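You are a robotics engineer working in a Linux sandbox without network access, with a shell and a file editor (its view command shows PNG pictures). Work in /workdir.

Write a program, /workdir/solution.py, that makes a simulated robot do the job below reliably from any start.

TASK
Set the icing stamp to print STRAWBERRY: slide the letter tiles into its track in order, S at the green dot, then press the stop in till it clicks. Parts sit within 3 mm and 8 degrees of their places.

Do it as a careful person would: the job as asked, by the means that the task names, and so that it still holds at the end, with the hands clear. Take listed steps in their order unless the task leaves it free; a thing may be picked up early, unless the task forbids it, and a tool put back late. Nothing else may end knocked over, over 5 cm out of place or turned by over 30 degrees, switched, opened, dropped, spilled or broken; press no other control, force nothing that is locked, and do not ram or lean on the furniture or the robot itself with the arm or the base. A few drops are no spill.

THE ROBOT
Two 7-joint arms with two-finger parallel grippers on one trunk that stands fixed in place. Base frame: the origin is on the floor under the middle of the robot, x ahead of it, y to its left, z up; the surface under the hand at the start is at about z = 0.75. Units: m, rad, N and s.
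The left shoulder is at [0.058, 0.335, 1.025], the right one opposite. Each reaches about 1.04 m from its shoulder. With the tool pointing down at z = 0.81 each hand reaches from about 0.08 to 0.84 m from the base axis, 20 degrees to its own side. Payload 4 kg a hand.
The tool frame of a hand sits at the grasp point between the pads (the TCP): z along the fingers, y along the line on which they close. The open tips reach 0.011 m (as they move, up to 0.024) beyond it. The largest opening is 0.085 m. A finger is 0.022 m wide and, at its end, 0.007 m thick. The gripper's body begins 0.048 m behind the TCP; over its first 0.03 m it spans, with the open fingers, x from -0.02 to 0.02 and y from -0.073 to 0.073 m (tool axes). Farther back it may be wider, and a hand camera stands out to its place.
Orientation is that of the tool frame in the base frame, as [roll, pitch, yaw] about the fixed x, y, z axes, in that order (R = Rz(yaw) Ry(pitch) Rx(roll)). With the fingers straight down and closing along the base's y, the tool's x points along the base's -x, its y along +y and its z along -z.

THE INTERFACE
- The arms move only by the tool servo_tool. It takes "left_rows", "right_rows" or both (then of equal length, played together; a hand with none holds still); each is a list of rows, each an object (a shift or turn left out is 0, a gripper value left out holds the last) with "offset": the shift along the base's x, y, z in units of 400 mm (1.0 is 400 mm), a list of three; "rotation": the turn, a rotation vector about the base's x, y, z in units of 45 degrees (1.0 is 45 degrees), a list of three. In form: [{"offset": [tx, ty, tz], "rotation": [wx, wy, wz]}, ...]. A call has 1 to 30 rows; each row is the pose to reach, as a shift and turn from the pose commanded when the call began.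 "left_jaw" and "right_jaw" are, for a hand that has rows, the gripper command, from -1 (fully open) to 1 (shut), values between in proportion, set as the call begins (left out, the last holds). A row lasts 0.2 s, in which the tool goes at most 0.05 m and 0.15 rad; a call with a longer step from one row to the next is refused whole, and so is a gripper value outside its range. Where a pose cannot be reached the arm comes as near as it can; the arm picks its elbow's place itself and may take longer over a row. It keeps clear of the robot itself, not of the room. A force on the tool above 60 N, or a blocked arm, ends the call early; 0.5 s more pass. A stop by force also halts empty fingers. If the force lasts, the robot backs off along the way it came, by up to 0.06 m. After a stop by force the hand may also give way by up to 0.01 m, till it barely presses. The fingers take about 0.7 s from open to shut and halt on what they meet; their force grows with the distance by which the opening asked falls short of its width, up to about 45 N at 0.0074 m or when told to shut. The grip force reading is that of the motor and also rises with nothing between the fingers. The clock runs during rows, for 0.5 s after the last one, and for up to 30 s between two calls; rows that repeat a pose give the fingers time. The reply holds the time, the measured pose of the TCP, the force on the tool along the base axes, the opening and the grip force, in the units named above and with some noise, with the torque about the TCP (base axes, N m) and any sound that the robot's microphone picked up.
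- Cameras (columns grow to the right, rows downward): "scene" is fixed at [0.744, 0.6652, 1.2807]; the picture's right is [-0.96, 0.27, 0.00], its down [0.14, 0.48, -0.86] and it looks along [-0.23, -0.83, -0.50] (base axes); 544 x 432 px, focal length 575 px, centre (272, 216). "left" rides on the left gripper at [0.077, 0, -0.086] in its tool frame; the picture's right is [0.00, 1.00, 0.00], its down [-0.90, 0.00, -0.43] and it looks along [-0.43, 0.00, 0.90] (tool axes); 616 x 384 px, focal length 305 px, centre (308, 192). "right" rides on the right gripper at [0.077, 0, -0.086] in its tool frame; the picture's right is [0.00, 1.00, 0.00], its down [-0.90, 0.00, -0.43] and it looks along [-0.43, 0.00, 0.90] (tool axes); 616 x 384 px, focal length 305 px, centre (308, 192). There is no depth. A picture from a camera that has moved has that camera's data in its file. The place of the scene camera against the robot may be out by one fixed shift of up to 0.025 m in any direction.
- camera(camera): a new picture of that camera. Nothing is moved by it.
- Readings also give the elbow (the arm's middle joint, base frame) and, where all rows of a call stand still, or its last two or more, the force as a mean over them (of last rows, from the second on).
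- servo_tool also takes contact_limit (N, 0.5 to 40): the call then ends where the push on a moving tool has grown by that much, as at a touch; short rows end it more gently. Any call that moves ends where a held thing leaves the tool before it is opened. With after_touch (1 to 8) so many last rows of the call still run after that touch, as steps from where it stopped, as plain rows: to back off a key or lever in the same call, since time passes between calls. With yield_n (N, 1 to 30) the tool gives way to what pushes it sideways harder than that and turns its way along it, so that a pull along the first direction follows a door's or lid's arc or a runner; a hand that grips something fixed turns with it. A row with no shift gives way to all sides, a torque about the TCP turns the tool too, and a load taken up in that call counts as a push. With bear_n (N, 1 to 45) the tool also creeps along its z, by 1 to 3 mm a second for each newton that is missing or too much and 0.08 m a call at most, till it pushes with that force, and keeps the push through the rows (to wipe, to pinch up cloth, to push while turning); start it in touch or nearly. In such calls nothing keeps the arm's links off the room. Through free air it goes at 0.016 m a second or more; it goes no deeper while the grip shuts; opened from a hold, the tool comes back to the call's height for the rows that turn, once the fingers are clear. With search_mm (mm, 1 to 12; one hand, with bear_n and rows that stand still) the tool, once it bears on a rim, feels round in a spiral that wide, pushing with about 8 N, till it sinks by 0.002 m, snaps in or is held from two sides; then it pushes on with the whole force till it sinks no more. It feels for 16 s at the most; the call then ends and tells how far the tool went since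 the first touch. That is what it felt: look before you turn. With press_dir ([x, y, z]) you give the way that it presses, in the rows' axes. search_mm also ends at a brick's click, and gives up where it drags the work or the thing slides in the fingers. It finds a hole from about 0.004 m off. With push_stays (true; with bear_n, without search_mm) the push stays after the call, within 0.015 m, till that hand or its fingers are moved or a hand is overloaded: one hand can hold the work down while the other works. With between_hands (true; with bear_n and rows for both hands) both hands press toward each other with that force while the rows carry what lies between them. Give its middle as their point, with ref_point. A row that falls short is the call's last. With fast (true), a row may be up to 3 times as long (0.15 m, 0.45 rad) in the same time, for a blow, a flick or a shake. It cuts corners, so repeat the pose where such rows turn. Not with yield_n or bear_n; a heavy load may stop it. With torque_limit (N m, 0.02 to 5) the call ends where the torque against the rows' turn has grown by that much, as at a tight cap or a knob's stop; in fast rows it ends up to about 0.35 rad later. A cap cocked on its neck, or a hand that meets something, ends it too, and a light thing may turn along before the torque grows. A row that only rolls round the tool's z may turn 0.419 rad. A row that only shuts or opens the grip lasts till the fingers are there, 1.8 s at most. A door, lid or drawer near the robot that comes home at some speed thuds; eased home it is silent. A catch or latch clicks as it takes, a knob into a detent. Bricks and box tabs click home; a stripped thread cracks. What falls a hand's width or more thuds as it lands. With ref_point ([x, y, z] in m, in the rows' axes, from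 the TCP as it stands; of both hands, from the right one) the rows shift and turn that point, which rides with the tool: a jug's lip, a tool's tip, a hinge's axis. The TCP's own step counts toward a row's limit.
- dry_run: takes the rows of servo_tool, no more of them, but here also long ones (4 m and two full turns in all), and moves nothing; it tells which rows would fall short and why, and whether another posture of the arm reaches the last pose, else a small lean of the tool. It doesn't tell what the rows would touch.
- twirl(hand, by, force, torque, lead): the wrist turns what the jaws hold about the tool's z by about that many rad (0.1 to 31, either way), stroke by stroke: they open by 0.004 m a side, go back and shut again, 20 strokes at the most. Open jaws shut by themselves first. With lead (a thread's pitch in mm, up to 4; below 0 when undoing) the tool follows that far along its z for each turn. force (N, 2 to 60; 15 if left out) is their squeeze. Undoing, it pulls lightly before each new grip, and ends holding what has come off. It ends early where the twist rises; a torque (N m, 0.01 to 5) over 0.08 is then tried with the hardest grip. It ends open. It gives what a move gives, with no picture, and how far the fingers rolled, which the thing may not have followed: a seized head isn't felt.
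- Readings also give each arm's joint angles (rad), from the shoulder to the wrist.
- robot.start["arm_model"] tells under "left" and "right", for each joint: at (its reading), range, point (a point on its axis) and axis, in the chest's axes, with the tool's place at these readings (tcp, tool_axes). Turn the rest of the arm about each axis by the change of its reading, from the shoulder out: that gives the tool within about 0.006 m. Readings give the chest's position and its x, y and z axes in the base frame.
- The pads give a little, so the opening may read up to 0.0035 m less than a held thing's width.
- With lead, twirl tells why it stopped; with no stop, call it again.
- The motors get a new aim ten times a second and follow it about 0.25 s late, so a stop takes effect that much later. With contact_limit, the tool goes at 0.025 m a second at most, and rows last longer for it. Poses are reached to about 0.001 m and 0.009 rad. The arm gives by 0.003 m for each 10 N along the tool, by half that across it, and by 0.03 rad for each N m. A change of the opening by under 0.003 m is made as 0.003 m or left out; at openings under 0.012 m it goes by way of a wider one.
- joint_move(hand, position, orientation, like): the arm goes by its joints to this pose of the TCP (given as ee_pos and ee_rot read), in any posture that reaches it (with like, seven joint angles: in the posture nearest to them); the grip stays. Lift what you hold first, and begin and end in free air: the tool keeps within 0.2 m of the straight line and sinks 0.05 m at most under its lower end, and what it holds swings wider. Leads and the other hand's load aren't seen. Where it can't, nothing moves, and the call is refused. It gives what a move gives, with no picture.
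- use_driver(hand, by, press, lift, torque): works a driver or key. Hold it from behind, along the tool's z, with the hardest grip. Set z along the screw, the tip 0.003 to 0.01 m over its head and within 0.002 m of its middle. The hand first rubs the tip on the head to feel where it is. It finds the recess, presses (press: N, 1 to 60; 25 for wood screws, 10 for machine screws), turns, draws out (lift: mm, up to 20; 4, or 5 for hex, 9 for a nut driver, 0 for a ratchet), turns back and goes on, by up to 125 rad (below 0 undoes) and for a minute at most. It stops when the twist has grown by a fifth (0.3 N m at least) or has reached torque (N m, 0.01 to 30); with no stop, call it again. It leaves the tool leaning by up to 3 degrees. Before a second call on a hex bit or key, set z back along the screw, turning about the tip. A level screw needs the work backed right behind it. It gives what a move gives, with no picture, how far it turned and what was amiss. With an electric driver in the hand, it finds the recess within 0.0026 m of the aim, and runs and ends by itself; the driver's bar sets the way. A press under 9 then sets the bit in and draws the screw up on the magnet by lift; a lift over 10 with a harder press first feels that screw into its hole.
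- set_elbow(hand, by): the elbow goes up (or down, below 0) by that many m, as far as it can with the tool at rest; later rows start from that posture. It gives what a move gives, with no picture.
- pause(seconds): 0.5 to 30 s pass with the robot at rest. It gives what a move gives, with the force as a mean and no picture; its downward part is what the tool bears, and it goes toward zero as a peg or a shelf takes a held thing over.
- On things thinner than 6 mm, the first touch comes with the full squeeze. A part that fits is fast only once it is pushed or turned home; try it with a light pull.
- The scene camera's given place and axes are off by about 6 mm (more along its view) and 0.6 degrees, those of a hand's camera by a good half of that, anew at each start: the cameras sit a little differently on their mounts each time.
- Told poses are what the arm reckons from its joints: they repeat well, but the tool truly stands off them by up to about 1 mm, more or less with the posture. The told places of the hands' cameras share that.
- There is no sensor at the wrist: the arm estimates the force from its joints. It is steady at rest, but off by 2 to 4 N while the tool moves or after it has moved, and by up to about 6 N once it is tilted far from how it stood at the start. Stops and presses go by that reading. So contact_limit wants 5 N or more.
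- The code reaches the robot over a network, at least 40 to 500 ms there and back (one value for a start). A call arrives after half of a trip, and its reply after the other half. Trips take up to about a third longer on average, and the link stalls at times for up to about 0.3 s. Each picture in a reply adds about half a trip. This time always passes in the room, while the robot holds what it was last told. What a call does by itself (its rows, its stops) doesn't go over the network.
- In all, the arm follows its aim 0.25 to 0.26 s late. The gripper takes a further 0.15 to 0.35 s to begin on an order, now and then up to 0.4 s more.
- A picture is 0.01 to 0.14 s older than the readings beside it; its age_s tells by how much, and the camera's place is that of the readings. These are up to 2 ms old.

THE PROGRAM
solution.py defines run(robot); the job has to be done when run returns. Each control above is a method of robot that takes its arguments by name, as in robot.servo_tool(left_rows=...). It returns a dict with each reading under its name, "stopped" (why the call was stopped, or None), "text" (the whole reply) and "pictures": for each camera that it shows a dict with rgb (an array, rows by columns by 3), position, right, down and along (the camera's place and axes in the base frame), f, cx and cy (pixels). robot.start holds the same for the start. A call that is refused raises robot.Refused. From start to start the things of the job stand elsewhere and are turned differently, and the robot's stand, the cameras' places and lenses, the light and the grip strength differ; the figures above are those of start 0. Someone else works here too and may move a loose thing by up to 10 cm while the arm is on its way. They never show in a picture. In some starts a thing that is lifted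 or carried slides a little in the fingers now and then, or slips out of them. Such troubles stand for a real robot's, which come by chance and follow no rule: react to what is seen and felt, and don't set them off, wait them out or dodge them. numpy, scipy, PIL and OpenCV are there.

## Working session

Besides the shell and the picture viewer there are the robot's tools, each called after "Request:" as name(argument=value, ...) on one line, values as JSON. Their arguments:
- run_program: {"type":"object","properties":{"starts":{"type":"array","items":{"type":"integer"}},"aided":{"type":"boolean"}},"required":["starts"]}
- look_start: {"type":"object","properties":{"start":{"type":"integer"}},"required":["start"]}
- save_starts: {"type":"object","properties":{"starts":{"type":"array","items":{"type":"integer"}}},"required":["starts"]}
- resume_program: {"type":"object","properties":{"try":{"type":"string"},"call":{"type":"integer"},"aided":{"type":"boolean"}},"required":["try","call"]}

Start 0 reads:
clock: 0.0
left_ee_pos: [0.5022, 0.2948, 0.9967]
left_ee_rot: [-3.141, 0.0, 3.141]
left_wrist_force: [0.0, 0.0, 0.0]
left_ft_torque: [0.0, 0.0, 0.0]
left_width: 0.0851
left_grip_force: 0.1
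left_joint angles: [-0.419, 0.466, -0.749, 1.552, 0.328, 1.253, 2.763]
left_elbow: [0.2269, 0.4119, 1.403]
right_ee_pos: [0.4383, -0.1389, 1.0847]
right_ee_rot: [-3.142, 0.002, -3.141]
right_wrist_force: [0.0, 0.0, 0.0]
right_ft_torque: [0.0, 0.0, 0.0]
right_width: 0.0851
right_grip_force: 0.1
right_joint angles: [-0.014, 0.34, -0.693, 1.401, 0.216, 1.475, 2.47]
right_elbow: [0.197, -0.339, 1.423]
chest position: [-0.0, 0.0001, 1.0246]
chest axes: [[1.0, -0.0002, 0.0], [0.0002, 1.0, 0.0], [0.0, 0.0, 1.0]]
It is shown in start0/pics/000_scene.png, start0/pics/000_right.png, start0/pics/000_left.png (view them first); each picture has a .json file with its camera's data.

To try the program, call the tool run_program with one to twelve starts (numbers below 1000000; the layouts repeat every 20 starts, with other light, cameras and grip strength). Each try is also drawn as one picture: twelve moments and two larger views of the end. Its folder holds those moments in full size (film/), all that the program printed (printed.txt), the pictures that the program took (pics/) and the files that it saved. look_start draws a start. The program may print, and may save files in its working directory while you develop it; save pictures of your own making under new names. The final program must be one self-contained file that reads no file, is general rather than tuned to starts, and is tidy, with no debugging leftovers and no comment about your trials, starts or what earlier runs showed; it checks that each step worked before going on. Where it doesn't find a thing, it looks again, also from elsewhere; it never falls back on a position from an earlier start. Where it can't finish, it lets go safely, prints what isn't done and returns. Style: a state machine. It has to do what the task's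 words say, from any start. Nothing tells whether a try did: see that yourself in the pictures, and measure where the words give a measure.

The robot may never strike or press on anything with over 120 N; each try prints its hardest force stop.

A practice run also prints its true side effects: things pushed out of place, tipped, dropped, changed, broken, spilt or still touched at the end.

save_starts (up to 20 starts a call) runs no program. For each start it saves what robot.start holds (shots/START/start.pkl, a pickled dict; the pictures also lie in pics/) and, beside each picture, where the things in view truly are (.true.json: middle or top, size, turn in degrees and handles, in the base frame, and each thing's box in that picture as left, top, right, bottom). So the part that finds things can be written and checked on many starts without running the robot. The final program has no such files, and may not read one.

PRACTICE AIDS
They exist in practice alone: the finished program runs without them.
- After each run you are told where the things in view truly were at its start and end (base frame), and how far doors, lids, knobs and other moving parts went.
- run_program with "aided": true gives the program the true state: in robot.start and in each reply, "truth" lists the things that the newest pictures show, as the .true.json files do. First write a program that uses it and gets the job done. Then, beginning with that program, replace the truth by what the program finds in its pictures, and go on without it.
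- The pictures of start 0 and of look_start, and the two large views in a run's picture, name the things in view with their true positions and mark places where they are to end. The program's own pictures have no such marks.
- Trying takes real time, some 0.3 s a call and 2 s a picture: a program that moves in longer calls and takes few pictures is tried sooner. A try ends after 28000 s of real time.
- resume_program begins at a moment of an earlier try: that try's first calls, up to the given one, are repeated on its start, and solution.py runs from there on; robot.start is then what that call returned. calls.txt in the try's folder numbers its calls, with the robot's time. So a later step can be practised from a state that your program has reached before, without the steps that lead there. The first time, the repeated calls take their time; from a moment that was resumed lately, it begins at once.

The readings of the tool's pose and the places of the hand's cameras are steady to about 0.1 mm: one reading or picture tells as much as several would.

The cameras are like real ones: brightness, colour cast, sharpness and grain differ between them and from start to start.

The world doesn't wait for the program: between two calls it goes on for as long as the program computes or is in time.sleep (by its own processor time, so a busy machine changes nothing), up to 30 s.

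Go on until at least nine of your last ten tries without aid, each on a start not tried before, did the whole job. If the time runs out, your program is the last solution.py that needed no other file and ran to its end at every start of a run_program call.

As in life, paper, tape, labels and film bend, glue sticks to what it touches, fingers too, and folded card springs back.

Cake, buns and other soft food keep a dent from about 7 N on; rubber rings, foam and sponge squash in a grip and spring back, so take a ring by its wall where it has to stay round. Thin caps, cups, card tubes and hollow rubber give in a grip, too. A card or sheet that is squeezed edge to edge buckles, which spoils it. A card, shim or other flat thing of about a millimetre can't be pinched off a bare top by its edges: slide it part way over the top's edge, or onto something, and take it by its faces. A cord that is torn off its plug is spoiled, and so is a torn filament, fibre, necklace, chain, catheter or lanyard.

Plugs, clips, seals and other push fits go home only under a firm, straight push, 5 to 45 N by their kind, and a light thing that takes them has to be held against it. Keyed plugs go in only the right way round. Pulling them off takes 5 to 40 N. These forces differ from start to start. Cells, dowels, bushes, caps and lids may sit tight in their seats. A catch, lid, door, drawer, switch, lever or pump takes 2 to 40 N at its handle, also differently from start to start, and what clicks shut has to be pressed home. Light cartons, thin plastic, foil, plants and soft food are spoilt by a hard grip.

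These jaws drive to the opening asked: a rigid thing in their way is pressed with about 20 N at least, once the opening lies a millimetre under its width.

```bash
cd /workdir; ls -laR . | head -50; cat start0/pics/*.json; nproc; python3 -c "import cv2,scipy,numpy,sys;print(cv2.__version__,scipy.__version__,numpy.__version__,sys.version)"; pip list 2>/dev/null
```

```text
.:
total 16
drwxr-xr-x  4 agent agent 4096 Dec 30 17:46 .
drwxr-xr-x 22 root  root  4096 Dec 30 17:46 ..
drwxr-xr-x  2 agent agent 4096 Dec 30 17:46 pics
drwxr-xr-x  3 agent agent 4096 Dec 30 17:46 start0

./pics:
total 8
drwxr-xr-x 2 agent agent 4096 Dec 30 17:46 .
drwxr-xr-x 4 agent agent 4096 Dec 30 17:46 ..

./start0:
total 12
drwxr-xr-x 3 agent agent 4096 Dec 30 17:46 .
drwxr-xr-x 4 agent agent 4096 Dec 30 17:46 ..
drwxr-xr-x 2 agent agent 4096 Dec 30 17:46 pics

./start0/pics:
total 1000
drwxr-xr-x 2 agent agent   4096 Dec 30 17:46 .
drwxr-xr-x 3 agent agent   4096 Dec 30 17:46 ..
-rw-r--r-- 1 agent agent    195 Jan  1  1970 000_left.json
-rw-r--r-- 1 agent agent 296866 Jan  1  1970 000_left.png
-rw-r--r-- 1 agent agent    196 Jan  1  1970 000_right.json
-rw-r--r-- 1 agent agent 338897 Jan  1  1970 000_right.png
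-rw-r--r-- 1 agent agent    196 Jan  1  1970 000_scene.json
-rw-r--r-- 1 agent agent 363260 Jan  1  1970 000_scene.png
{"position": [0.426, 0.2938, 1.082], "right": [-0.0005, 1.0, -0.0006], "down": [0.9025, 0.0006, 0.4306], "along": [0.4306, -0.0003, -0.9025], "f": 305.3, "cx": 308.0, "cy": 192.0, "age_s": 0.033}{"position": [0.3605, -0.1389, 1.1703], "right": [-0.0007, 1.0, 0.0004], "down": [0.9018, 0.0006, 0.4322], "along": [0.4322, 0.0007, -0.9018], "f": 305.3, "cx": 308.0, "cy": 192.0, "age_s": 0.046}{"position": [0.744, 0.6652, 1.2807], "right": [-0.963, 0.2694, 0.0], "down": [0.1356, 0.4846, -0.8641], "along": [-0.2328, -0.8322, -0.5032], "f": 575.1, "cx": 272.0, "cy": 216.0, "age_s": 0.041}2
4.12.0 1.16.1 2.3.5 3.13.15 (main, Aug  5 2026, 12:25:43) [GCC 15.3.0]
```

View /workdir/start0/pics/000_scene.png

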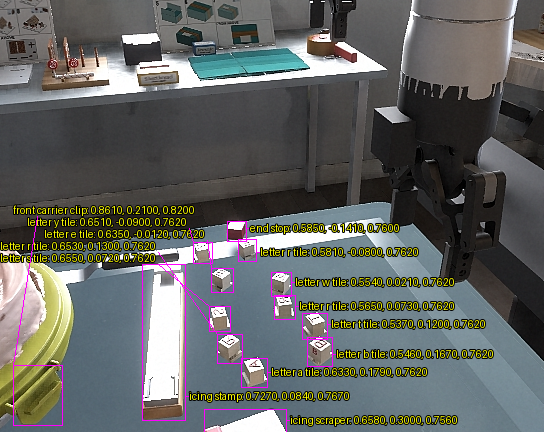

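View /workdir/start0/pics/000_right.png

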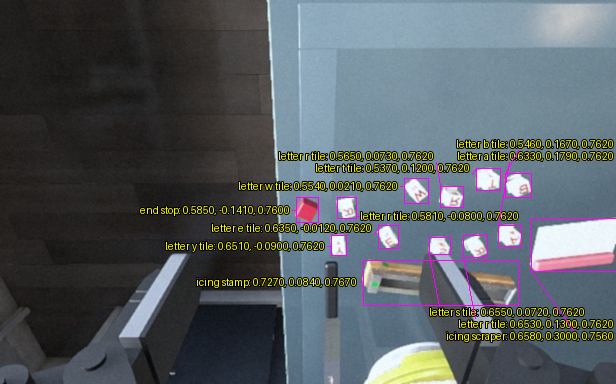

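View /workdir/start0/pics/000_left.png

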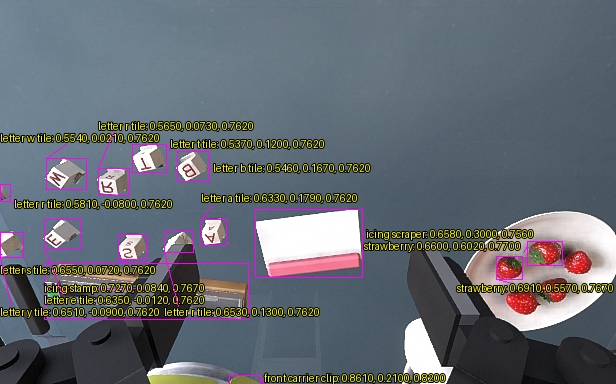

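Request:
save_starts(starts=[0,1,2,3,4,5,6,7,8,9,10,11,12,13,14,15,16,17,18,19])

```text
shots/0: start.pkl, pics/000_scene.true.json, pics/000_right.true.json, pics/000_left.true.json
shots/1: start.pkl, pics/000_scene.true.json, pics/000_right.true.json, pics/000_left.true.json
shots/2: start.pkl, pics/000_scene.true.json, pics/000_right.true.json, pics/000_left.true.json
shots/3: start.pkl, pics/000_scene.true.json, pics/000_right.true.json, pics/000_left.true.json
shots/4: start.pkl, pics/000_scene.true.json, pics/000_right.true.json, pics/000_left.true.json
shots/5: start.pkl, pics/000_scene.true.json, pics/000_right.true.json, pics/000_left.true.json
shots/6: start.pkl, pics/000_scene.true.json, pics/000_right.true.json, pics/000_left.true.json
shots/7: start.pkl, pics/000_scene.true.json, pics/000_right.true.json, pics/000_left.true.json
shots/8: start.pkl, pics/000_scene.true.json, pics/000_right.true.json, pics/000_left.true.json
shots/9: start.pkl, pics/000_scene.true.json, pics/000_right.true.json, pics/000_left.true.json
shots/10: start.pkl, pics/000_scene.true.json, pics/000_right.true.json, pics/000_left.true.json
shots/11: start.pkl, pics/000_scene.true.json, pics/000_right.true.json, pics/000_left.true.json
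shots/12: start.pkl, pics/000_scene.true.json, pics/000_right.true.json, pics/000_left.true.json
shots/13: start.pkl, pics/000_scene.true.json, pics/000_right.true.json, pics/000_left.true.json
shots/14: start.pkl, pics/000_scene.true.json, pics/000_right.true.json, pics/000_left.true.json
shots/15: start.pkl, pics/000_scene.true.json, pics/000_right.true.json, pics/000_left.true.json
shots/16: start.pkl, pics/000_scene.true.json, pics/000_right.true.json, pics/000_left.true.json
shots/17: start.pkl, pics/000_scene.true.json, pics/000_right.true.json, pics/000_left.true.json
shots/18: start.pkl, pics/000_scene.true.json, pics/000_right.true.json, pics/000_left.true.json
shots/19: start.pkl, pics/000_scene.true.json, pics/000_right.true.json, pics/000_left.true.json
```

Request:
look_start(start=1)

```text
clock: 0.0
left_ee_pos: [0.4513, 0.0888, 1.0765]
left_ee_rot: [3.141, 0.0, 3.142]
left_wrist_force: [0.0, 0.0, 0.0]
left_ft_torque: [0.0, 0.0, 0.0]
left_width: 0.0852
left_grip_force: 0.1
left_joint angles: [0.302, 0.384, -0.382, 1.311, 0.141, 1.473, 2.47]
left_elbow: [0.2099, 0.289, 1.4158]
right_ee_pos: [0.454, -0.2987, 1.0947]
right_ee_rot: [-3.141, 0.002, 3.141]
right_wrist_force: [0.0, 0.0, 0.0]
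right_ft_torque: [0.0, 0.0, 0.0]
right_width: 0.0852
right_grip_force: 0.0
right_joint angles: [-0.777, 0.518, -1.41, 1.452, 0.511, 1.593, 2.546]
right_elbow: [0.1968, -0.48, 1.3941]
chest position: [0.0001, -0.0001, 1.0247]
chest axes: [[1.0, -0.0002, 0.0], [0.0002, 1.0, 0.0], [0.0, 0.0, 1.0]]
pictures: runs/002_start1/pics/000_scene.png, runs/002_start1/pics/000_right.png, runs/002_start1/pics/000_left.png
```

```bash
cd /workdir; ls shots/0 shots/0/pics; cat shots/0/pics/000_scene.true.json; echo; cat shots/0/pics/000_right.true.json; python3 -c "
import pickle
d=pickle.load(open('shots/0/start.pkl','rb'))
for k,v in d.items():
    if k!='pictures': print(k,':',v)
print({k:{a:(b if a!='rgb' else b.shape) for a,b in v.items()} for k,v in d['pictures'].items()})
"
```

```text
shots/0:
pics
start.pkl

shots/0/pics:
000_left.json
000_left.png
000_left.true.json
000_right.json
000_right.png
000_right.true.json
000_scene.json
000_scene.png
000_scene.true.json
{"time_s": 0.0, "things": [{"name": "icing stamp", "centre": [0.727, 0.084, 0.767], "size": [0.254, 0.044, 0.035], "yaw": -98.0, "tilt": 0, "foot_top_z": [0.75, 0.785], "box": [142, 264, 185, 420]}, {"name": "letter s tile", "centre": [0.655, 0.072, 0.762], "size": [0.02, 0.026, 0.025], "yaw": -91.0, "tilt": 0, "foot_top_z": [0.75, 0.775], "box": [209, 306, 230, 331]}, {"name": "letter t tile", "centre": [0.537, 0.12, 0.762], "size": [0.02, 0.026, 0.025], "yaw": -79.0, "tilt": 0, "foot_top_z": [0.75, 0.775], "box": [302, 313, 327, 339]}, {"name": "letter r tile", "centre": [0.581, -0.08, 0.762], "size": [0.02, 0.026, 0.025], "yaw": 15.0, "tilt": 0, "foot_top_z": [0.75, 0.775], "box": [238, 239, 256, 261]}, {"name": "letter a tile", "centre": [0.633, 0.179, 0.762], "size": [0.02, 0.026, 0.025], "yaw": -84.0, "tilt": 0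, "foot_top_z": [0.75, 0.775], "box": [241, 358, 267, 387]}, {"name": "letter w tile", "centre": [0.554, 0.021, 0.762], "size": [0.02, 0.026, 0.025], "yaw": -45.0, "tilt": 0, "foot_top_z": [0.75, 0.775], "box": [271, 272, 291, 296]}, {"name": "letter b tile", "centre": [0.546, 0.167, 0.762], "size": [0.02, 0.026, 0.025], "yaw": 118.0, "tilt": 0, "foot_top_z": [0.75, 0.775], "box": [307, 337, 332, 366]}, {"name": "letter e tile", "centre": [0.635, -0.012, 0.762], "size": [0.02, 0.026, 0.025], "yaw": -54.0, "tilt": 0, "foot_top_z": [0.75, 0.775], "box": [211, 268, 233, 292]}, {"name": "letter r tile", "centre": [0.565, 0.073, 0.762], "size": [0.02, 0.026, 0.025], "yaw": -96.0, "tilt": 0, "foot_top_z": [0.75, 0.775], "box": [274, 295, 295, 319]}, {"name": "letter r tile", "centre": [0.653, 0.13, 0.762], "size": [0.02, 0.026, 0.025], "yaw": 32.0, "tilt": 0, "foot_top_z": [0.75, 0.775], "box": [217, 334, 242, 363]}, {"name": "letter y tile", "centre": [0.651, -0.09, 0.762], "size": [0.02, 0.026, 0.025], "yaw": -85.0, "tilt": 0, "foot_top_z": [0.75, 0.775], "box": [193, 242, 212, 263]}, {"name": "end stop", "centre": [0.585, -0.141, 0.76], "size": [0.026, 0.026, 0.021], "yaw": 63.0, "tilt": 0, "foot_top_z": [0.75, 0.771], "box": [227, 221, 246, 241]}, {"name": "icing scraper", "centre": [0.658, 0.3, 0.756], "size": [0.13, 0.085, 0.012], "yaw": -82.0, "tilt": 0, "foot_top_z": [0.75, 0.762], "box": [204, 409, 286, 432]}, {"name": "strawberry", "centre": [0.691, 0.557, 0.767], "size": [0.034, 0.027, 0.026], "yaw": 172.0, "tilt": 21, "foot_top_z": [0.747, 0.787]}, {"name": "front carrier clip", "centre": [0.861, 0.21, 0.82], "handles": [[0.86, 0.211, 0.806]], "moves": "turns", "axis": [-0.62, -0.78, 0.0], "pivot": [0.863, 0.208, 0.834], "now": 166.0, "shut_open": [0.0, 168.0], "box":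 [13, 365, 62, 425]}, {"name": "strawberry", "centre": [0.66, 0.602, 0.77], "size": [0.037, 0.032, 0.028], "yaw": -80.0, "tilt": 0, "foot_top_z": [0.756, 0.784]}]}
{"time_s": 0.0, "things": [{"name": "icing stamp", "centre": [0.727, 0.084, 0.767], "size": [0.254, 0.044, 0.035], "yaw": -98.0, "tilt": 0, "foot_top_z": [0.75, 0.785], "box": [363, 260, 518, 305]}, {"name": "letter s tile", "centre": [0.655, 0.072, 0.762], "size": [0.02, 0.026, 0.025], "yaw": -91.0, "tilt": 0, "foot_top_z": [0.75, 0.775], "box": [429, 237, 450, 254]}, {"name": "letter t tile", "centre": [0.537, 0.12, 0.762], "size": [0.02, 0.026, 0.025], "yaw": -79.0, "tilt": 0, "foot_top_z": [0.75, 0.775], "box": [476, 168, 500, 190]}, {"name": "letter r tile", "centre": [0.581, -0.08, 0.762], "size": [0.02, 0.026, 0.025], "yaw": 15.0, "tilt": 0, "foot_top_z": [0.75, 0.775], "box": [337, 197, 356, 218]}, {"name": "letter a tile", "centre": [0.633, 0.179, 0.762], "size": [0.02, 0.026, 0.025], "yaw": -84.0, "tilt": 0, "foot_top_z": [0.75, 0.775], "box": [498, 225, 521, 246]}, {"name": "letter w tile", "centre": [0.554, 0.021, 0.762], "size": [0.02, 0.026, 0.025], "yaw": -45.0, "tilt": 0, "foot_top_z": [0.75, 0.775], "box": [404, 178, 428, 203]}, {"name": "letter b tile", "centre": [0.546, 0.167, 0.762], "size": [0.02, 0.026, 0.025], "yaw": 118.0, "tilt": 0, "foot_top_z": [0.75, 0.775], "box": [505, 173, 531, 197]}, {"name": "letter e tile", "centre": [0.635, -0.012, 0.762], "size": [0.02, 0.026, 0.025], "yaw": -54.0, "tilt": 0, "foot_top_z": [0.75, 0.775], "box": [378, 225, 398, 248]}, {"name": "letter r tile", "centre": [0.565, 0.073, 0.762], "size": [0.02, 0.026, 0.025], "yaw": -96.0, "tilt": 0, "foot_top_z": [0.75, 0.775], "box": [440, 186, 463, 207]}, {"name": "letter r tile", "centre": [0.653, 0.13, 0.762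], "size": [0.02, 0.026, 0.025], "yaw": 32.0, "tilt": 0, "foot_top_z": [0.75, 0.775], "box": [463, 235, 487, 257]}, {"name": "letter y tile", "centre": [0.651, -0.09, 0.762], "size": [0.02, 0.026, 0.025], "yaw": -85.0, "tilt": 0, "foot_top_z": [0.75, 0.775], "box": [331, 235, 346, 255]}, {"name": "end stop", "centre": [0.585, -0.141, 0.76], "size": [0.026, 0.026, 0.021], "yaw": 63.0, "tilt": 0, "foot_top_z": [0.75, 0.771], "box": [296, 197, 318, 222]}, {"name": "icing scraper", "centre": [0.658, 0.3, 0.756], "size": [0.13, 0.085, 0.012], "yaw": -82.0, "tilt": 0, "foot_top_z": [0.75, 0.762], "box": [531, 218, 616, 271]}, {"name": "strawberry", "centre": [0.691, 0.557, 0.767], "size": [0.034, 0.027, 0.026], "yaw": 172.0, "tilt": 21, "foot_top_z": [0.747, 0.787]}, {"name": "front carrier clip", "centre": [0.861, 0.21, 0.82], "handles": [[0.86, 0.211, 0.806]], "moves": "turns", "axis": [-0.62, -0.78, 0.0], "pivot": [0.863, 0.208, 0.834], "now": 166.0, "shut_open": [0.0, 168.0]}, {"name": "strawberry", "centre": [0.66, 0.602, 0.77], "size": [0.037, 0.032, 0.028], "yaw": -80.0, "tilt": 0, "foot_top_z": [0.756, 0.784]}]}stopped : None
text : clock: 0.0
left_ee_pos: [0.5022, 0.2948, 0.9967]
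left_ee_rot: [-3.141, 0.0, 3.141]
left_wrist_force: [0.0, 0.0, 0.0]
left_ft_torque: [0.0, 0.0, 0.0]
left_width: 0.0851
left_grip_force: 0.1
left_joint angles: [-0.419, 0.466, -0.749, 1.552, 0.328, 1.253, 2.763]
left_elbow: [0.2269, 0.4119, 1.403]
right_ee_pos: [0.4383, -0.1389, 1.0847]
right_ee_rot: [-3.142, 0.002, -3.141]
right_wrist_force: [0.0, 0.0, 0.0]
right_ft_torque: [0.0, 0.0, 0.0]
right_width: 0.0851
right_grip_force: 0.1
right_joint angles: [-0.014, 0.34, -0.693, 1.401, 0.216, 1.475, 2.47]
right_elbow: [0.197, -0.339, 1.423]
chest position: [-0.0, 0.0001, 1.0246]
chest axes: [[1.0, -0.0002, 0.0], [0.0002, 1.0, 0.0], [0.0, 0.0, 1.0]]
clock : 0.0
left_ee_pos : [0.5022, 0.2948, 0.9967]
left_ee_rot : [-3.141, 0.0, 3.141]
left_wrist_force : [0.0, 0.0, 0.0]
left_ft_torque : [0.0, 0.0, 0.0]
left_width : 0.0851
left_grip_force : 0.1
left_joint angles : [-0.419, 0.466, -0.749, 1.552, 0.328, 1.253, 2.763]
left_elbow : [0.2269, 0.4119, 1.403]
right_ee_pos : [0.4383, -0.1389, 1.0847]
right_ee_rot : [-3.142, 0.002, -3.141]
right_wrist_force : [0.0, 0.0, 0.0]
right_ft_torque : [0.0, 0.0, 0.0]
right_width : 0.0851
right_grip_force : 0.1
right_joint angles : [-0.014, 0.34, -0.693, 1.401, 0.216, 1.475, 2.47]
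right_elbow : [0.197, -0.339, 1.423]
chest position : [-0.0, 0.0001, 1.0246]
chest axes : [[1.0, -0.0002, 0.0], [0.0002, 1.0, 0.0], [0.0, 0.0, 1.0]]
arm_model : {'left': {'at': [-0.41818, 0.4667, -0.74805, 1.5516, 0.32777, 1.25262, 2.76216], 'range': [[-3.05433, 3.05433], [-2.19911, 2.19911], [-3.05433, 3.05433], [0.03491, 2.53073], [-3.05433, 3.05433], [-2.04204, 2.04204], [-3.05433, 3.05433]], 'point': [[0.06, 0.33, -0.1284], [0.0578, 0.3349, 0.0], [0.1417, 0.3792, 0.1879], [0.2266, 0.4118, 0.3777], [0.4088, 0.3326, 0.3145], [0.5022, 0.2951, 0.2814], [0.5022, 0.2949, 0.1139]], 'axis': [[0.0, 0.0, -1.0], [-0.4061, 0.9138, 0.0], [0.4112, 0.1828, 0.893], [0.2574, 0.9166, -0.3061], [0.8822, -0.3521, -0.3126], [0.3706, 0.9288, -0.0002], [0.0001, -0.0003, -1.0]], 'slides': [False, False, False, False, False, False, False], 'tcp': [0.5022, 0.2948, -0.0281], 'tool_axes': [[-1.0, 0.0002, -0.0001], [0.0002, 1.0, -0.0003], [0.0001, -0.0003, -1.0]]}, 'right': {'at': [-0.01344, 0.34086, -0.69307, 1.40167, 0.21694, 1.47428, 2.47051], 'range': [[-3.05433, 3.05433], [-2.19911, 2.19911], [-3.05433, 3.05433], [0.03491, 2.53073], [-3.05433, 3.05433], [-2.04204, 2.04204], [-3.05433, 3.05433]], 'point': [[0.06, -0.33, -0.1284], [0.0599, -0.3354, 0.0], [0.1302, -0.3427, 0.1983], [0.1967, -0.3387, 0.3979], [0.3554, -0.2047, 0.3795], [0.4378, -0.1389, 0.3695], [0.438, -0.1387, 0.202]], 'axis': [[0.0, 0.0, 1.0], [0.0135, 0.9999, 0.0], [-0.3342, 0.0045, -0.9425], [-0.5917, 0.7774, 0.2135], [-0.7794, -0.6193, 0.0949], [-0.6221, 0.7829, -0.0007], [-0.0015, -0.0004, 1.0]], 'slides': [False, False, False, False, False, False, False], 'tcp': [0.4382, -0.1387, 0.06], 'tool_axes': [[-1.0, -0.0003, -0.0015], [-0.0003, 1.0, 0.0004], [0.0015, 0.0004, -1.0]]}}
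{'scene': {'position': array([0.744 , 0.6652, 1.2807]), 'right': array([-0.963 ,  0.2694,  0.    ]), 'down': array([ 0.1356,  0.4846, -0.8641]), 'along': array([-0.2328, -0.8322, -0.5032]), 'f': 575.1, 'cx': 272.0, 'cy': 216.0, 'age_s': 0.041, 'rgb': (432, 544, 3)}, 'right': {'position': array([ 0.3605, -0.1389,  1.1703]), 'right': array([-7.e-04,  1.e+00,  4.e-04]), 'down': array([9.018e-01, 6.000e-04, 4.322e-01]), 'along': array([ 4.322e-01,  7.000e-04, -9.018e-01]), 'f': 305.3, 'cx': 308.0, 'cy': 192.0, 'age_s': 0.046, 'rgb': (384, 616, 3)}, 'left': {'position': array([0.426 , 0.2938, 1.082 ]), 'right': array([-5.e-04,  1.e+00, -6.e-04]), 'down': array([9.025e-01, 6.000e-04, 4.306e-01]), 'along': array([ 4.306e-01, -3.000e-04, -9.025e-01]), 'f': 305.3, 'cx': 308.0, 'cy': 192.0, 'age_s': 0.033, 'rgb': (384, 616, 3)}}
```

View /workdir/runs/002_start1/pics/000_scene.png

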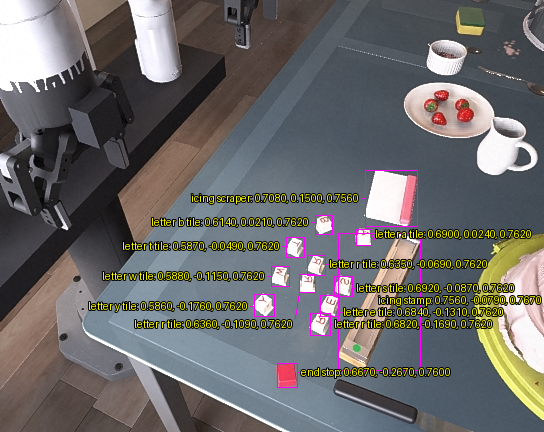

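View /workdir/runs/002_start1/pics/000_left.png

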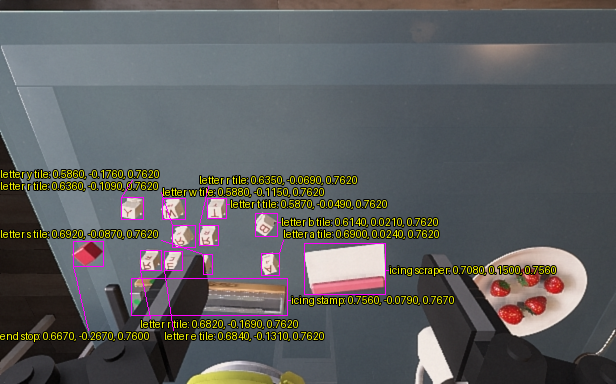

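```bash
cd /workdir; cat > survey.py <<'E'
import json,pickle,numpy as np
for s in range(20):
    d=pickle.load(open(f'shots/{s}/start.pkl','rb'))
    T={}
    things=json.load(open(f'shots/{s}/pics/000_scene.true.json'))['things']
    print('==',s,'L',d['left_ee_pos'],'R',d['right_ee_pos'],'scene',d['pictures']['scene']['position'],d['pictures']['scene']['f'],d['pictures']['left']['f'],d['pictures']['right']['f'], d['chest position'])
    o=[]
    for t in things:
        if 'tile' in t['name']: o.append(f"{t['name'][7]}({t['centre'][0]:.3f},{t['centre'][1]:.3f},{t['yaw']:.0f})")
        elif 'strawberry' not in t['name']: print('  ',t['name'],t['centre'],t.get('size'),t.get('yaw'),t.get('foot_top_z'))
    print('  ',' '.join(o), things[1]['size'],things[1]['foot_top_z'])
E
python3 survey.py
python3 -c "
import pickle,numpy as np,cv2
for k in range(2):
  rows=[]
  for s in range(k*10,k*10+10):
    d=pickle.load(open(f'shots/{s}/start.pkl','rb'))
    rows.append(cv2.resize(d['pictures']['scene']['rgb'],(544,432)))
  rows+= [rows[0]*0]*2
  im=np.vstack([np.hstack(rows[i*4:i*4+4]) for i in range(3)])
  cv2.imwrite(f'pics/sc{k}.png',im[...,::-1])
"
```

```text
== 0 L [0.5022, 0.2948, 0.9967] R [0.4383, -0.1389, 1.0847] scene [0.744  0.6652 1.2807] 575.1 305.3 305.3 [-0.0, 0.0001, 1.0246]
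   icing stamp [0.727, 0.084, 0.767] [0.254, 0.044, 0.035] -98.0 [0.75, 0.785]
   end stop [0.585, -0.141, 0.76] [0.026, 0.026, 0.021] 63.0 [0.75, 0.771]
   icing scraper [0.658, 0.3, 0.756] [0.13, 0.085, 0.012] -82.0 [0.75, 0.762]
   front carrier clip [0.861, 0.21, 0.82] None None None
   s(0.655,0.072,-91) t(0.537,0.120,-79) r(0.581,-0.080,15) a(0.633,0.179,-84) w(0.554,0.021,-45) b(0.546,0.167,118) e(0.635,-0.012,-54) r(0.565,0.073,-96) r(0.653,0.130,32) y(0.651,-0.090,-85) [0.02, 0.026, 0.025] [0.75, 0.775]
== 1 L [0.4513, 0.0888, 1.0765] R [0.454, -0.2987, 1.0947] scene [ 0.7586 -0.5227  1.465 ] 483.3 305.3 305.3 [0.0001, -0.0001, 1.0247]
   icing stamp [0.756, -0.079, 0.767] [0.254, 0.044, 0.035] -94.0 [0.75, 0.785]
   end stop [0.667, -0.267, 0.76] [0.026, 0.026, 0.021] 32.0 [0.75, 0.771]
   icing scraper [0.708, 0.15, 0.756] [0.13, 0.085, 0.012] -82.0 [0.75, 0.762]
   s(0.692,-0.087,-83) t(0.587,-0.049,-93) r(0.682,-0.169,-93) a(0.690,0.024,-69) w(0.588,-0.115,-82) b(0.614,0.021,142) e(0.684,-0.131,-89) r(0.636,-0.109,-71) r(0.635,-0.069,-89) y(0.586,-0.176,76) [0.02, 0.026, 0.025] [0.75, 0.775]
== 2 L [0.4868, 0.3954, 1.0445] R [0.3762, -0.0225, 1.0492] scene [0.8953 0.5717 1.3824] 593.5 305.3 305.3 [0.0, 0.0, 1.025]
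   icing stamp [0.664, 0.121, 0.767] [0.254, 0.044, 0.035] -88.0 [0.75, 0.785]
   end stop [0.534, -0.029, 0.76] [0.026, 0.026, 0.021] -68.0 [0.75, 0.771]
   icing scraper [0.608, 0.35, 0.756] [0.13, 0.085, 0.012] -82.0 [0.75, 0.762]
   s(0.572,0.118,110) t(0.607,0.236,-96) r(0.530,0.058,-179) a(0.545,0.219,-16) w(0.484,0.014,45) b(0.523,0.314,-120) e(0.596,0.026,-72) r(0.502,0.118,58) r(0.583,0.177,-88) y(0.597,-0.078,-100) [0.02, 0.026, 0.025] [0.75, 0.775]
== 3 L [0.5264, 0.1343, 1.0148] R [0.4515, -0.3026, 1.0702] scene [1.1438 0.0244 1.3118] 577.7 305.3 305.3 [0.0, -0.0, 1.0247]
   icing stamp [0.739, -0.066, 0.767] [0.254, 0.044, 0.035] -84.0 [0.75, 0.785]
   end stop [0.549, -0.263, 0.76] [0.026, 0.026, 0.021] 135.0 [0.75, 0.771]
   icing scraper [0.658, 0.15, 0.756] [0.13, 0.085, 0.012] -82.0 [0.75, 0.762]
   front carrier clip [0.861, 0.06, 0.82] None None None
   s(0.664,-0.182,-64) t(0.622,-0.083,-67) r(0.605,-0.244,24) a(0.657,0.030,136) w(0.566,-0.131,139) b(0.557,0.014,-102) e(0.623,-0.130,-71) r(0.534,-0.057,-174) r(0.642,-0.018,-105) y(0.562,-0.183,146) [0.02, 0.026, 0.025] [0.75, 0.775]
== 4 L [0.4616, 0.2887, 1.0576] R [0.5293, -0.1212, 1.0218] scene [0.993  0.2077 1.5522] 538.8 305.3 305.3 [0.0002, -0.0001, 1.0247]
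   icing stamp [0.818, 0.076, 0.767] [0.254, 0.044, 0.035] -89.0 [0.75, 0.785]
   end stop [0.575, -0.107, 0.76] [0.026, 0.026, 0.021] 39.0 [0.75, 0.771]
   icing spatula [0.859, -0.095, 0.764] [0.346, 0.032, 0.025] 2.0 [0.741, 0.787]
   icing scraper [0.658, 0.3, 0.756] [0.13, 0.085, 0.012] -82.0 [0.75, 0.762]
   s(0.636,0.142,178) t(0.550,0.165,-116) r(0.706,0.087,55) a(0.752,0.223,-102) w(0.702,-0.025,-62) b(0.546,0.216,168) e(0.634,0.067,-88) r(0.539,0.073,-70) r(0.699,0.167,-58) y(0.615,0.015,71) [0.02, 0.026, 0.025] [0.75, 0.775]
== 5 L [0.4946, 0.2264, 1.0479] R [0.4924, -0.2304, 1.0195] scene [ 1.0887 -0.3789  1.3183] 516.9 305.3 305.3 [0.0, 0.0002, 1.0247]
   icing stamp [0.765, -0.027, 0.767] [0.254, 0.044, 0.035] 77.0 [0.75, 0.785]
   end stop [0.541, -0.231, 0.76] [0.026, 0.026, 0.021] 28.0 [0.75, 0.771]
   icing scraper [0.658, 0.2, 0.756] [0.13, 0.085, 0.012] -82.0 [0.75, 0.762]
   icing spatula [0.859, -0.195, 0.764] [0.346, 0.032, 0.025] 2.0 [0.741, 0.787]
   s(0.665,-0.029,-76) t(0.539,0.000,136) r(0.580,-0.125,-99) a(0.617,0.085,146) w(0.595,-0.064,-68) b(0.570,0.148,-11) e(0.662,-0.078,-111) r(0.545,-0.070,-92) r(0.670,0.046,-88) y(0.530,-0.141,-16) [0.02, 0.026, 0.025] [0.75, 0.775]
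== 6 L [0.5049, 0.2009, 1.0428] R [0.4717, -0.2699, 1.0405] scene [1.07   0.2358 1.4569] 593.5 305.3 305.3 [0.0001, -0.0, 1.0247]
   icing stamp [0.783, -0.024, 0.767] [0.254, 0.044, 0.035] -58.0 [0.75, 0.785]
   end stop [0.608, -0.228, 0.76] [0.026, 0.026, 0.021] 107.0 [0.75, 0.771]
   icing scraper [0.658, 0.2, 0.756] [0.13, 0.085, 0.012] -82.0 [0.75, 0.762]
   icing spatula [0.859, -0.195, 0.764] [0.346, 0.032, 0.025] 2.0 [0.741, 0.787]
   front carrier clip [0.861, 0.11, 0.82] None None None
   s(0.648,-0.023,-84) t(0.590,0.046,-38) r(0.648,-0.152,-100) a(0.630,0.097,-78) w(0.543,-0.078,-125) b(0.534,0.052,-14) e(0.653,-0.091,-94) r(0.579,-0.027,-83) r(0.659,0.035,-80) y(0.570,-0.144,-114) [0.02, 0.026, 0.025] [0.75, 0.775]
== 7 L [0.4251, 0.1747, 1.0878] R [0.4273, -0.1689, 1.0579] scene [0.8037 0.5875 1.3187] 575.0 305.3 305.3 [-0.0002, -0.0002, 1.0248]
   icing stamp [0.785, 0.025, 0.767] [0.254, 0.044, 0.035] -96.0 [0.75, 0.785]
   end stop [0.676, -0.117, 0.76] [0.026, 0.026, 0.021] 34.0 [0.75, 0.771]
   s(0.639,0.017,-91) t(0.615,0.104,-20) r(0.657,-0.067,-123) a(0.708,0.138,169) w(0.599,-0.053,-99) b(0.598,0.184,105) e(0.679,-0.003,-5) r(0.715,-0.054,122) r(0.719,0.074,-106) y(0.610,-0.103,-173) [0.02, 0.026, 0.025] [0.75, 0.775]
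== 8 L [0.5056, 0.1995, 1.033] R [0.4172, -0.1931, 1.0909] scene [ 0.8063 -0.7132  1.7288] 593.5 305.3 305.3 [0.0001, 0.0001, 1.025]
   icing stamp [0.749, -0.029, 0.767] [0.254, 0.044, 0.035] -93.0 [0.75, 0.785]
   end stop [0.607, -0.216, 0.76] [0.026, 0.026, 0.021] -74.0 [0.75, 0.771]
   icing scraper [0.658, 0.2, 0.756] [0.13, 0.085, 0.012] -82.0 [0.75, 0.762]
   front carrier clip [0.861, 0.11, 0.82] None None None
   s(0.690,0.069,-92) t(0.552,0.045,153) r(0.681,-0.087,-54) a(0.566,0.096,176) w(0.577,-0.085,-92) b(0.536,0.152,-10) e(0.636,-0.150,165) r(0.533,-0.066,-86) r(0.630,0.047,-91) y(0.669,0.006,-108) [0.02, 0.026, 0.025] [0.75, 0.775]
== 9 L [0.4639, 0.2831, 1.0667] R [0.5339, -0.1027, 1.0093] scene [1.0486 0.0473 1.444 ] 535.8 305.3 305.3 [-0.0, 0.0001, 1.0248]
   icing stamp [0.732, 0.131, 0.767] [0.254, 0.044, 0.035] -104.0 [0.75, 0.785]
   end stop [0.532, -0.056, 0.76] [0.026, 0.026, 0.021] -178.0 [0.75, 0.771]
   icing spatula [0.859, -0.045, 0.764] [0.346, 0.032, 0.025] 2.0 [0.741, 0.787]
   icing scraper [0.657, 0.35, 0.756] [0.13, 0.085, 0.012] -82.0 [0.75, 0.762]
   s(0.641,0.115,-83) t(0.532,0.267,153) r(0.598,-0.026,133) a(0.592,0.214,-90) w(0.535,0.057,-87) b(0.639,0.220,158) e(0.570,0.126,-88) r(0.611,0.032,87) r(0.599,0.168,-71) y(0.648,-0.030,90) [0.02, 0.026, 0.025] [0.75, 0.775]
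== 10 L [0.5035, 0.2045, 1.0551] R [0.4872, -0.2414, 1.0505] scene [0.7761 0.4909 1.4328] 559.4 305.3 305.3 [-0.0, -0.0001, 1.0247]
   icing stamp [0.734, -0.029, 0.767] [0.254, 0.044, 0.035] -106.0 [0.75, 0.785]
   end stop [0.488, -0.178, 0.76] [0.026, 0.026, 0.021] -61.0 [0.75, 0.771]
   icing scraper [0.608, 0.2, 0.756] [0.13, 0.085, 0.012] -82.0 [0.75, 0.762]
   icing spatula [0.809, -0.195, 0.764] [0.346, 0.032, 0.025] 2.0 [0.741, 0.787]
   front carrier clip [0.811, 0.11, 0.82] None None None
   s(0.546,-0.030,-56) t(0.610,0.050,-153) r(0.575,-0.152,-113) a(0.618,0.095,-105) w(0.483,-0.052,-16) b(0.514,0.157,30) e(0.642,-0.113,-57) r(0.535,-0.076,-63) r(0.633,-0.008,115) y(0.492,-0.123,-113) [0.02, 0.026, 0.025] [0.75, 0.775]
== 11 L [0.4555, 0.2968, 1.0997] R [0.4309, -0.1602, 1.0742] scene [1.1719 0.3168 1.3409] 544.8 305.3 305.3 [-0.0001, -0.0, 1.0248]
   icing stamp [0.809, 0.089, 0.767] [0.254, 0.044, 0.035] -95.0 [0.75, 0.785]
   end stop [0.593, -0.039, 0.76] [0.026, 0.026, 0.021] 32.0 [0.75, 0.771]
   icing scraper [0.707, 0.3, 0.756] [0.13, 0.085, 0.012] -82.0 [0.75, 0.762]
   s(0.678,0.072,-86) t(0.637,0.129,-64) r(0.693,-0.077,162) a(0.594,0.084,-96) w(0.612,0.041,-96) b(0.618,0.175,-122) e(0.681,0.023,-102) r(0.735,0.149,-97) r(0.733,0.194,-95) y(0.736,0.071,-127) [0.02, 0.026, 0.025] [0.75, 0.775]
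== 12 L [0.4936, 0.2272, 1.0167] R [0.4692, -0.2747, 1.0398] scene [ 1.0167 -0.3444  1.3368] 556.1 305.3 305.3 [0.0001, -0.0, 1.0247]
   icing stamp [0.687, -0.013, 0.767] [0.254, 0.044, 0.035] -89.0 [0.75, 0.785]
   end stop [0.559, -0.135, 0.76] [0.026, 0.026, 0.021] 99.0 [0.75, 0.771]
   icing scraper [0.658, 0.2, 0.756] [0.13, 0.085, 0.012] -82.0 [0.75, 0.762]
   s(0.634,-0.025,-90) t(0.590,0.023,-40) r(0.611,-0.172,130) a(0.748,-0.058,-102) w(0.553,-0.084,162) b(0.541,0.051,26) e(0.616,-0.084,-66) r(0.535,-0.030,94) r(0.741,0.003,-98) y(0.534,-0.195,-19) [0.02, 0.026, 0.025] [0.75, 0.775]
== 13 L [0.4737, 0.4116, 1.0345] R [0.4542, -0.0747, 1.0697] scene [ 0.9166 -0.2089  1.4942] 477.1 305.3 305.3 [0.0, -0.0, 1.0248]
   icing stamp [0.787, 0.133, 0.767] [0.254, 0.044, 0.035] -87.0 [0.75, 0.785]
   end stop [0.671, -0.091, 0.76] [0.026, 0.026, 0.021] -164.0 [0.75, 0.771]
   icing scraper [0.708, 0.35, 0.756] [0.13, 0.085, 0.012] -82.0 [0.75, 0.762]
   s(0.718,0.026,-71) t(0.582,0.102,-80) r(0.637,0.135,-87) a(0.688,0.220,-97) w(0.597,0.052,-69) b(0.587,0.282,54) e(0.671,0.027,86) r(0.581,0.148,-132) r(0.704,0.171,-89) y(0.644,-0.036,71) [0.02, 0.026, 0.025] [0.75, 0.775]
== 14 L [0.4554, 0.2967, 1.0975] R [0.4495, -0.0943, 1.0715] scene [ 0.6555 -0.399   1.4721] 447.5 305.3 305.3 [0.0001, -0.0, 1.0249]
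   icing stamp [0.724, 0.085, 0.767] [0.254, 0.044, 0.035] -95.0 [0.75, 0.785]
   end stop [0.644, -0.078, 0.76] [0.026, 0.026, 0.021] 14.0 [0.75, 0.771]
   icing scraper [0.658, 0.3, 0.756] [0.13, 0.085, 0.012] -82.0 [0.75, 0.762]
   s(0.624,0.063,-92) t(0.589,0.191,-162) r(0.587,0.007,-83) a(0.657,0.186,-63) w(0.534,-0.007,11) b(0.570,0.256,-85) e(0.645,-0.018,-66) r(0.575,0.058,-46) r(0.643,0.115,-94) y(0.651,-0.135,125) [0.02, 0.026, 0.025] [0.75, 0.775]
== 15 L [0.4452, 0.1147, 1.0563] R [0.4655, -0.2819, 1.012] scene [ 1.1066 -0.3952  1.7972] 593.5 305.3 305.3 [0.0, -0.0003, 1.0247]
   icing stamp [0.721, -0.066, 0.767] [0.254, 0.044, 0.035] -88.0 [0.75, 0.785]
   end stop [0.535, -0.275, 0.76] [0.026, 0.026, 0.021] 110.0 [0.75, 0.771]
   icing scraper [0.658, 0.15, 0.756] [0.13, 0.085, 0.012] -82.0 [0.75, 0.762]
   icing spatula [0.859, -0.245, 0.764] [0.346, 0.032, 0.025] 2.0 [0.741, 0.787]
   s(0.653,-0.046,-78) t(0.532,-0.072,-100) r(0.621,-0.233,143) a(0.594,0.048,-89) w(0.579,-0.119,-76) b(0.545,0.042,18) e(0.778,-0.104,35) r(0.578,-0.068,-81) r(0.635,0.005,-5) y(0.651,-0.143,10) [0.02, 0.026, 0.025] [0.75, 0.775]
== 16 L [0.5096, 0.1884, 1.0288] R [0.4965, -0.2215, 1.0049] scene [1.1538 0.4084 1.6823] 593.5 305.3 305.3 [0.0, 0.0002, 1.0249]
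   icing stamp [0.718, -0.065, 0.767] [0.254, 0.044, 0.035] -96.0 [0.75, 0.785]
   end stop [0.587, -0.299, 0.76] [0.026, 0.026, 0.021] 59.0 [0.75, 0.771]
   icing scraper [0.658, 0.15, 0.756] [0.13, 0.085, 0.012] -82.0 [0.75, 0.762]
   icing spatula [0.859, -0.245, 0.764] [0.346, 0.032, 0.025] 2.0 [0.741, 0.787]
   s(0.649,-0.067,-90) t(0.562,0.027,-57) r(0.643,-0.211,-84) a(0.627,0.028,89) w(0.568,-0.142,-91) b(0.563,0.077,27) e(0.649,-0.122,98) r(0.584,-0.070,-157) r(0.644,-0.018,-102) y(0.556,-0.215,-15) [0.02, 0.026, 0.025] [0.75, 0.775]
== 17 L [0.4609, 0.287, 1.0234] R [0.5152, -0.1712, 1.0136] scene [1.1199 0.2663 1.3916] 515.8 305.3 305.3 [-0.0001, -0.0, 1.0247]
   icing stamp [0.744, 0.121, 0.767] [0.254, 0.044, 0.035] -89.0 [0.75, 0.785]
   end stop [0.624, -0.096, 0.76] [0.026, 0.026, 0.021] -71.0 [0.75, 0.771]
   icing scraper [0.658, 0.35, 0.756] [0.13, 0.085, 0.012] -82.0 [0.75, 0.762]
   icing spatula [0.859, -0.045, 0.764] [0.346, 0.032, 0.025] 2.0 [0.741, 0.787]
   front carrier clip [0.861, 0.26, 0.82] None None None
   s(0.653,0.165,-103) t(0.543,0.163,-75) r(0.543,-0.024,60) a(0.748,0.283,-90) w(0.531,0.054,-45) b(0.661,0.231,-47) e(0.673,0.023,-162) r(0.570,0.113,-116) r(0.681,0.106,-128) y(0.587,0.060,-172) [0.02, 0.026, 0.025] [0.75, 0.775]
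== 18 L [0.4726, 0.2684, 1.0623] R [0.4364, -0.1444, 1.0721] scene [0.8415 0.4523 1.4906] 540.1 305.3 305.3 [-0.0002, 0.0001, 1.025]
   icing stamp [0.784, 0.038, 0.767] [0.254, 0.044, 0.035] -105.0 [0.75, 0.785]
   end stop [0.602, -0.188, 0.76] [0.026, 0.026, 0.021] 73.0 [0.75, 0.771]
   icing scraper [0.658, 0.25, 0.756] [0.13, 0.085, 0.012] -82.0 [0.75, 0.762]
   s(0.692,0.011,-84) t(0.607,0.084,-64) r(0.634,-0.113,147) a(0.691,0.140,-70) w(0.530,0.053,-67) b(0.573,0.153,156) e(0.604,-0.054,-86) r(0.693,0.073,-59) r(0.681,-0.047,-63) y(0.577,-0.102,138) [0.02, 0.026, 0.025] [0.75, 0.775]
== 19 L [0.48, 0.2549, 1.0172] R [0.5235, -0.1449, 1.0262] scene [ 0.8063 -0.5121  1.3441] 593.5 305.3 305.3 [0.0001, 0.0001, 1.0246]
   icing stamp [0.803, 0.136, 0.767] [0.254, 0.044, 0.035] 89.0 [0.75, 0.785]
   end stop [0.629, 0.022, 0.76] [0.026, 0.026, 0.021] -173.0 [0.75, 0.771]
   icing scraper [0.708, 0.35, 0.756] [0.13, 0.085, 0.012] -82.0 [0.75, 0.762]
   icing spatula [0.909, -0.045, 0.764] [0.346, 0.032, 0.025] 2.0 [0.741, 0.787]
   s(0.691,0.189,-89) t(0.648,0.150,-100) r(0.680,-0.005,-80) a(0.707,0.241,-80) w(0.582,0.148,135) b(0.614,0.236,69) e(0.731,0.080,-134) r(0.622,0.085,-167) r(0.732,0.149,-6) y(0.585,0.011,-101) [0.02, 0.026, 0.025] [0.75, 0.775]
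```

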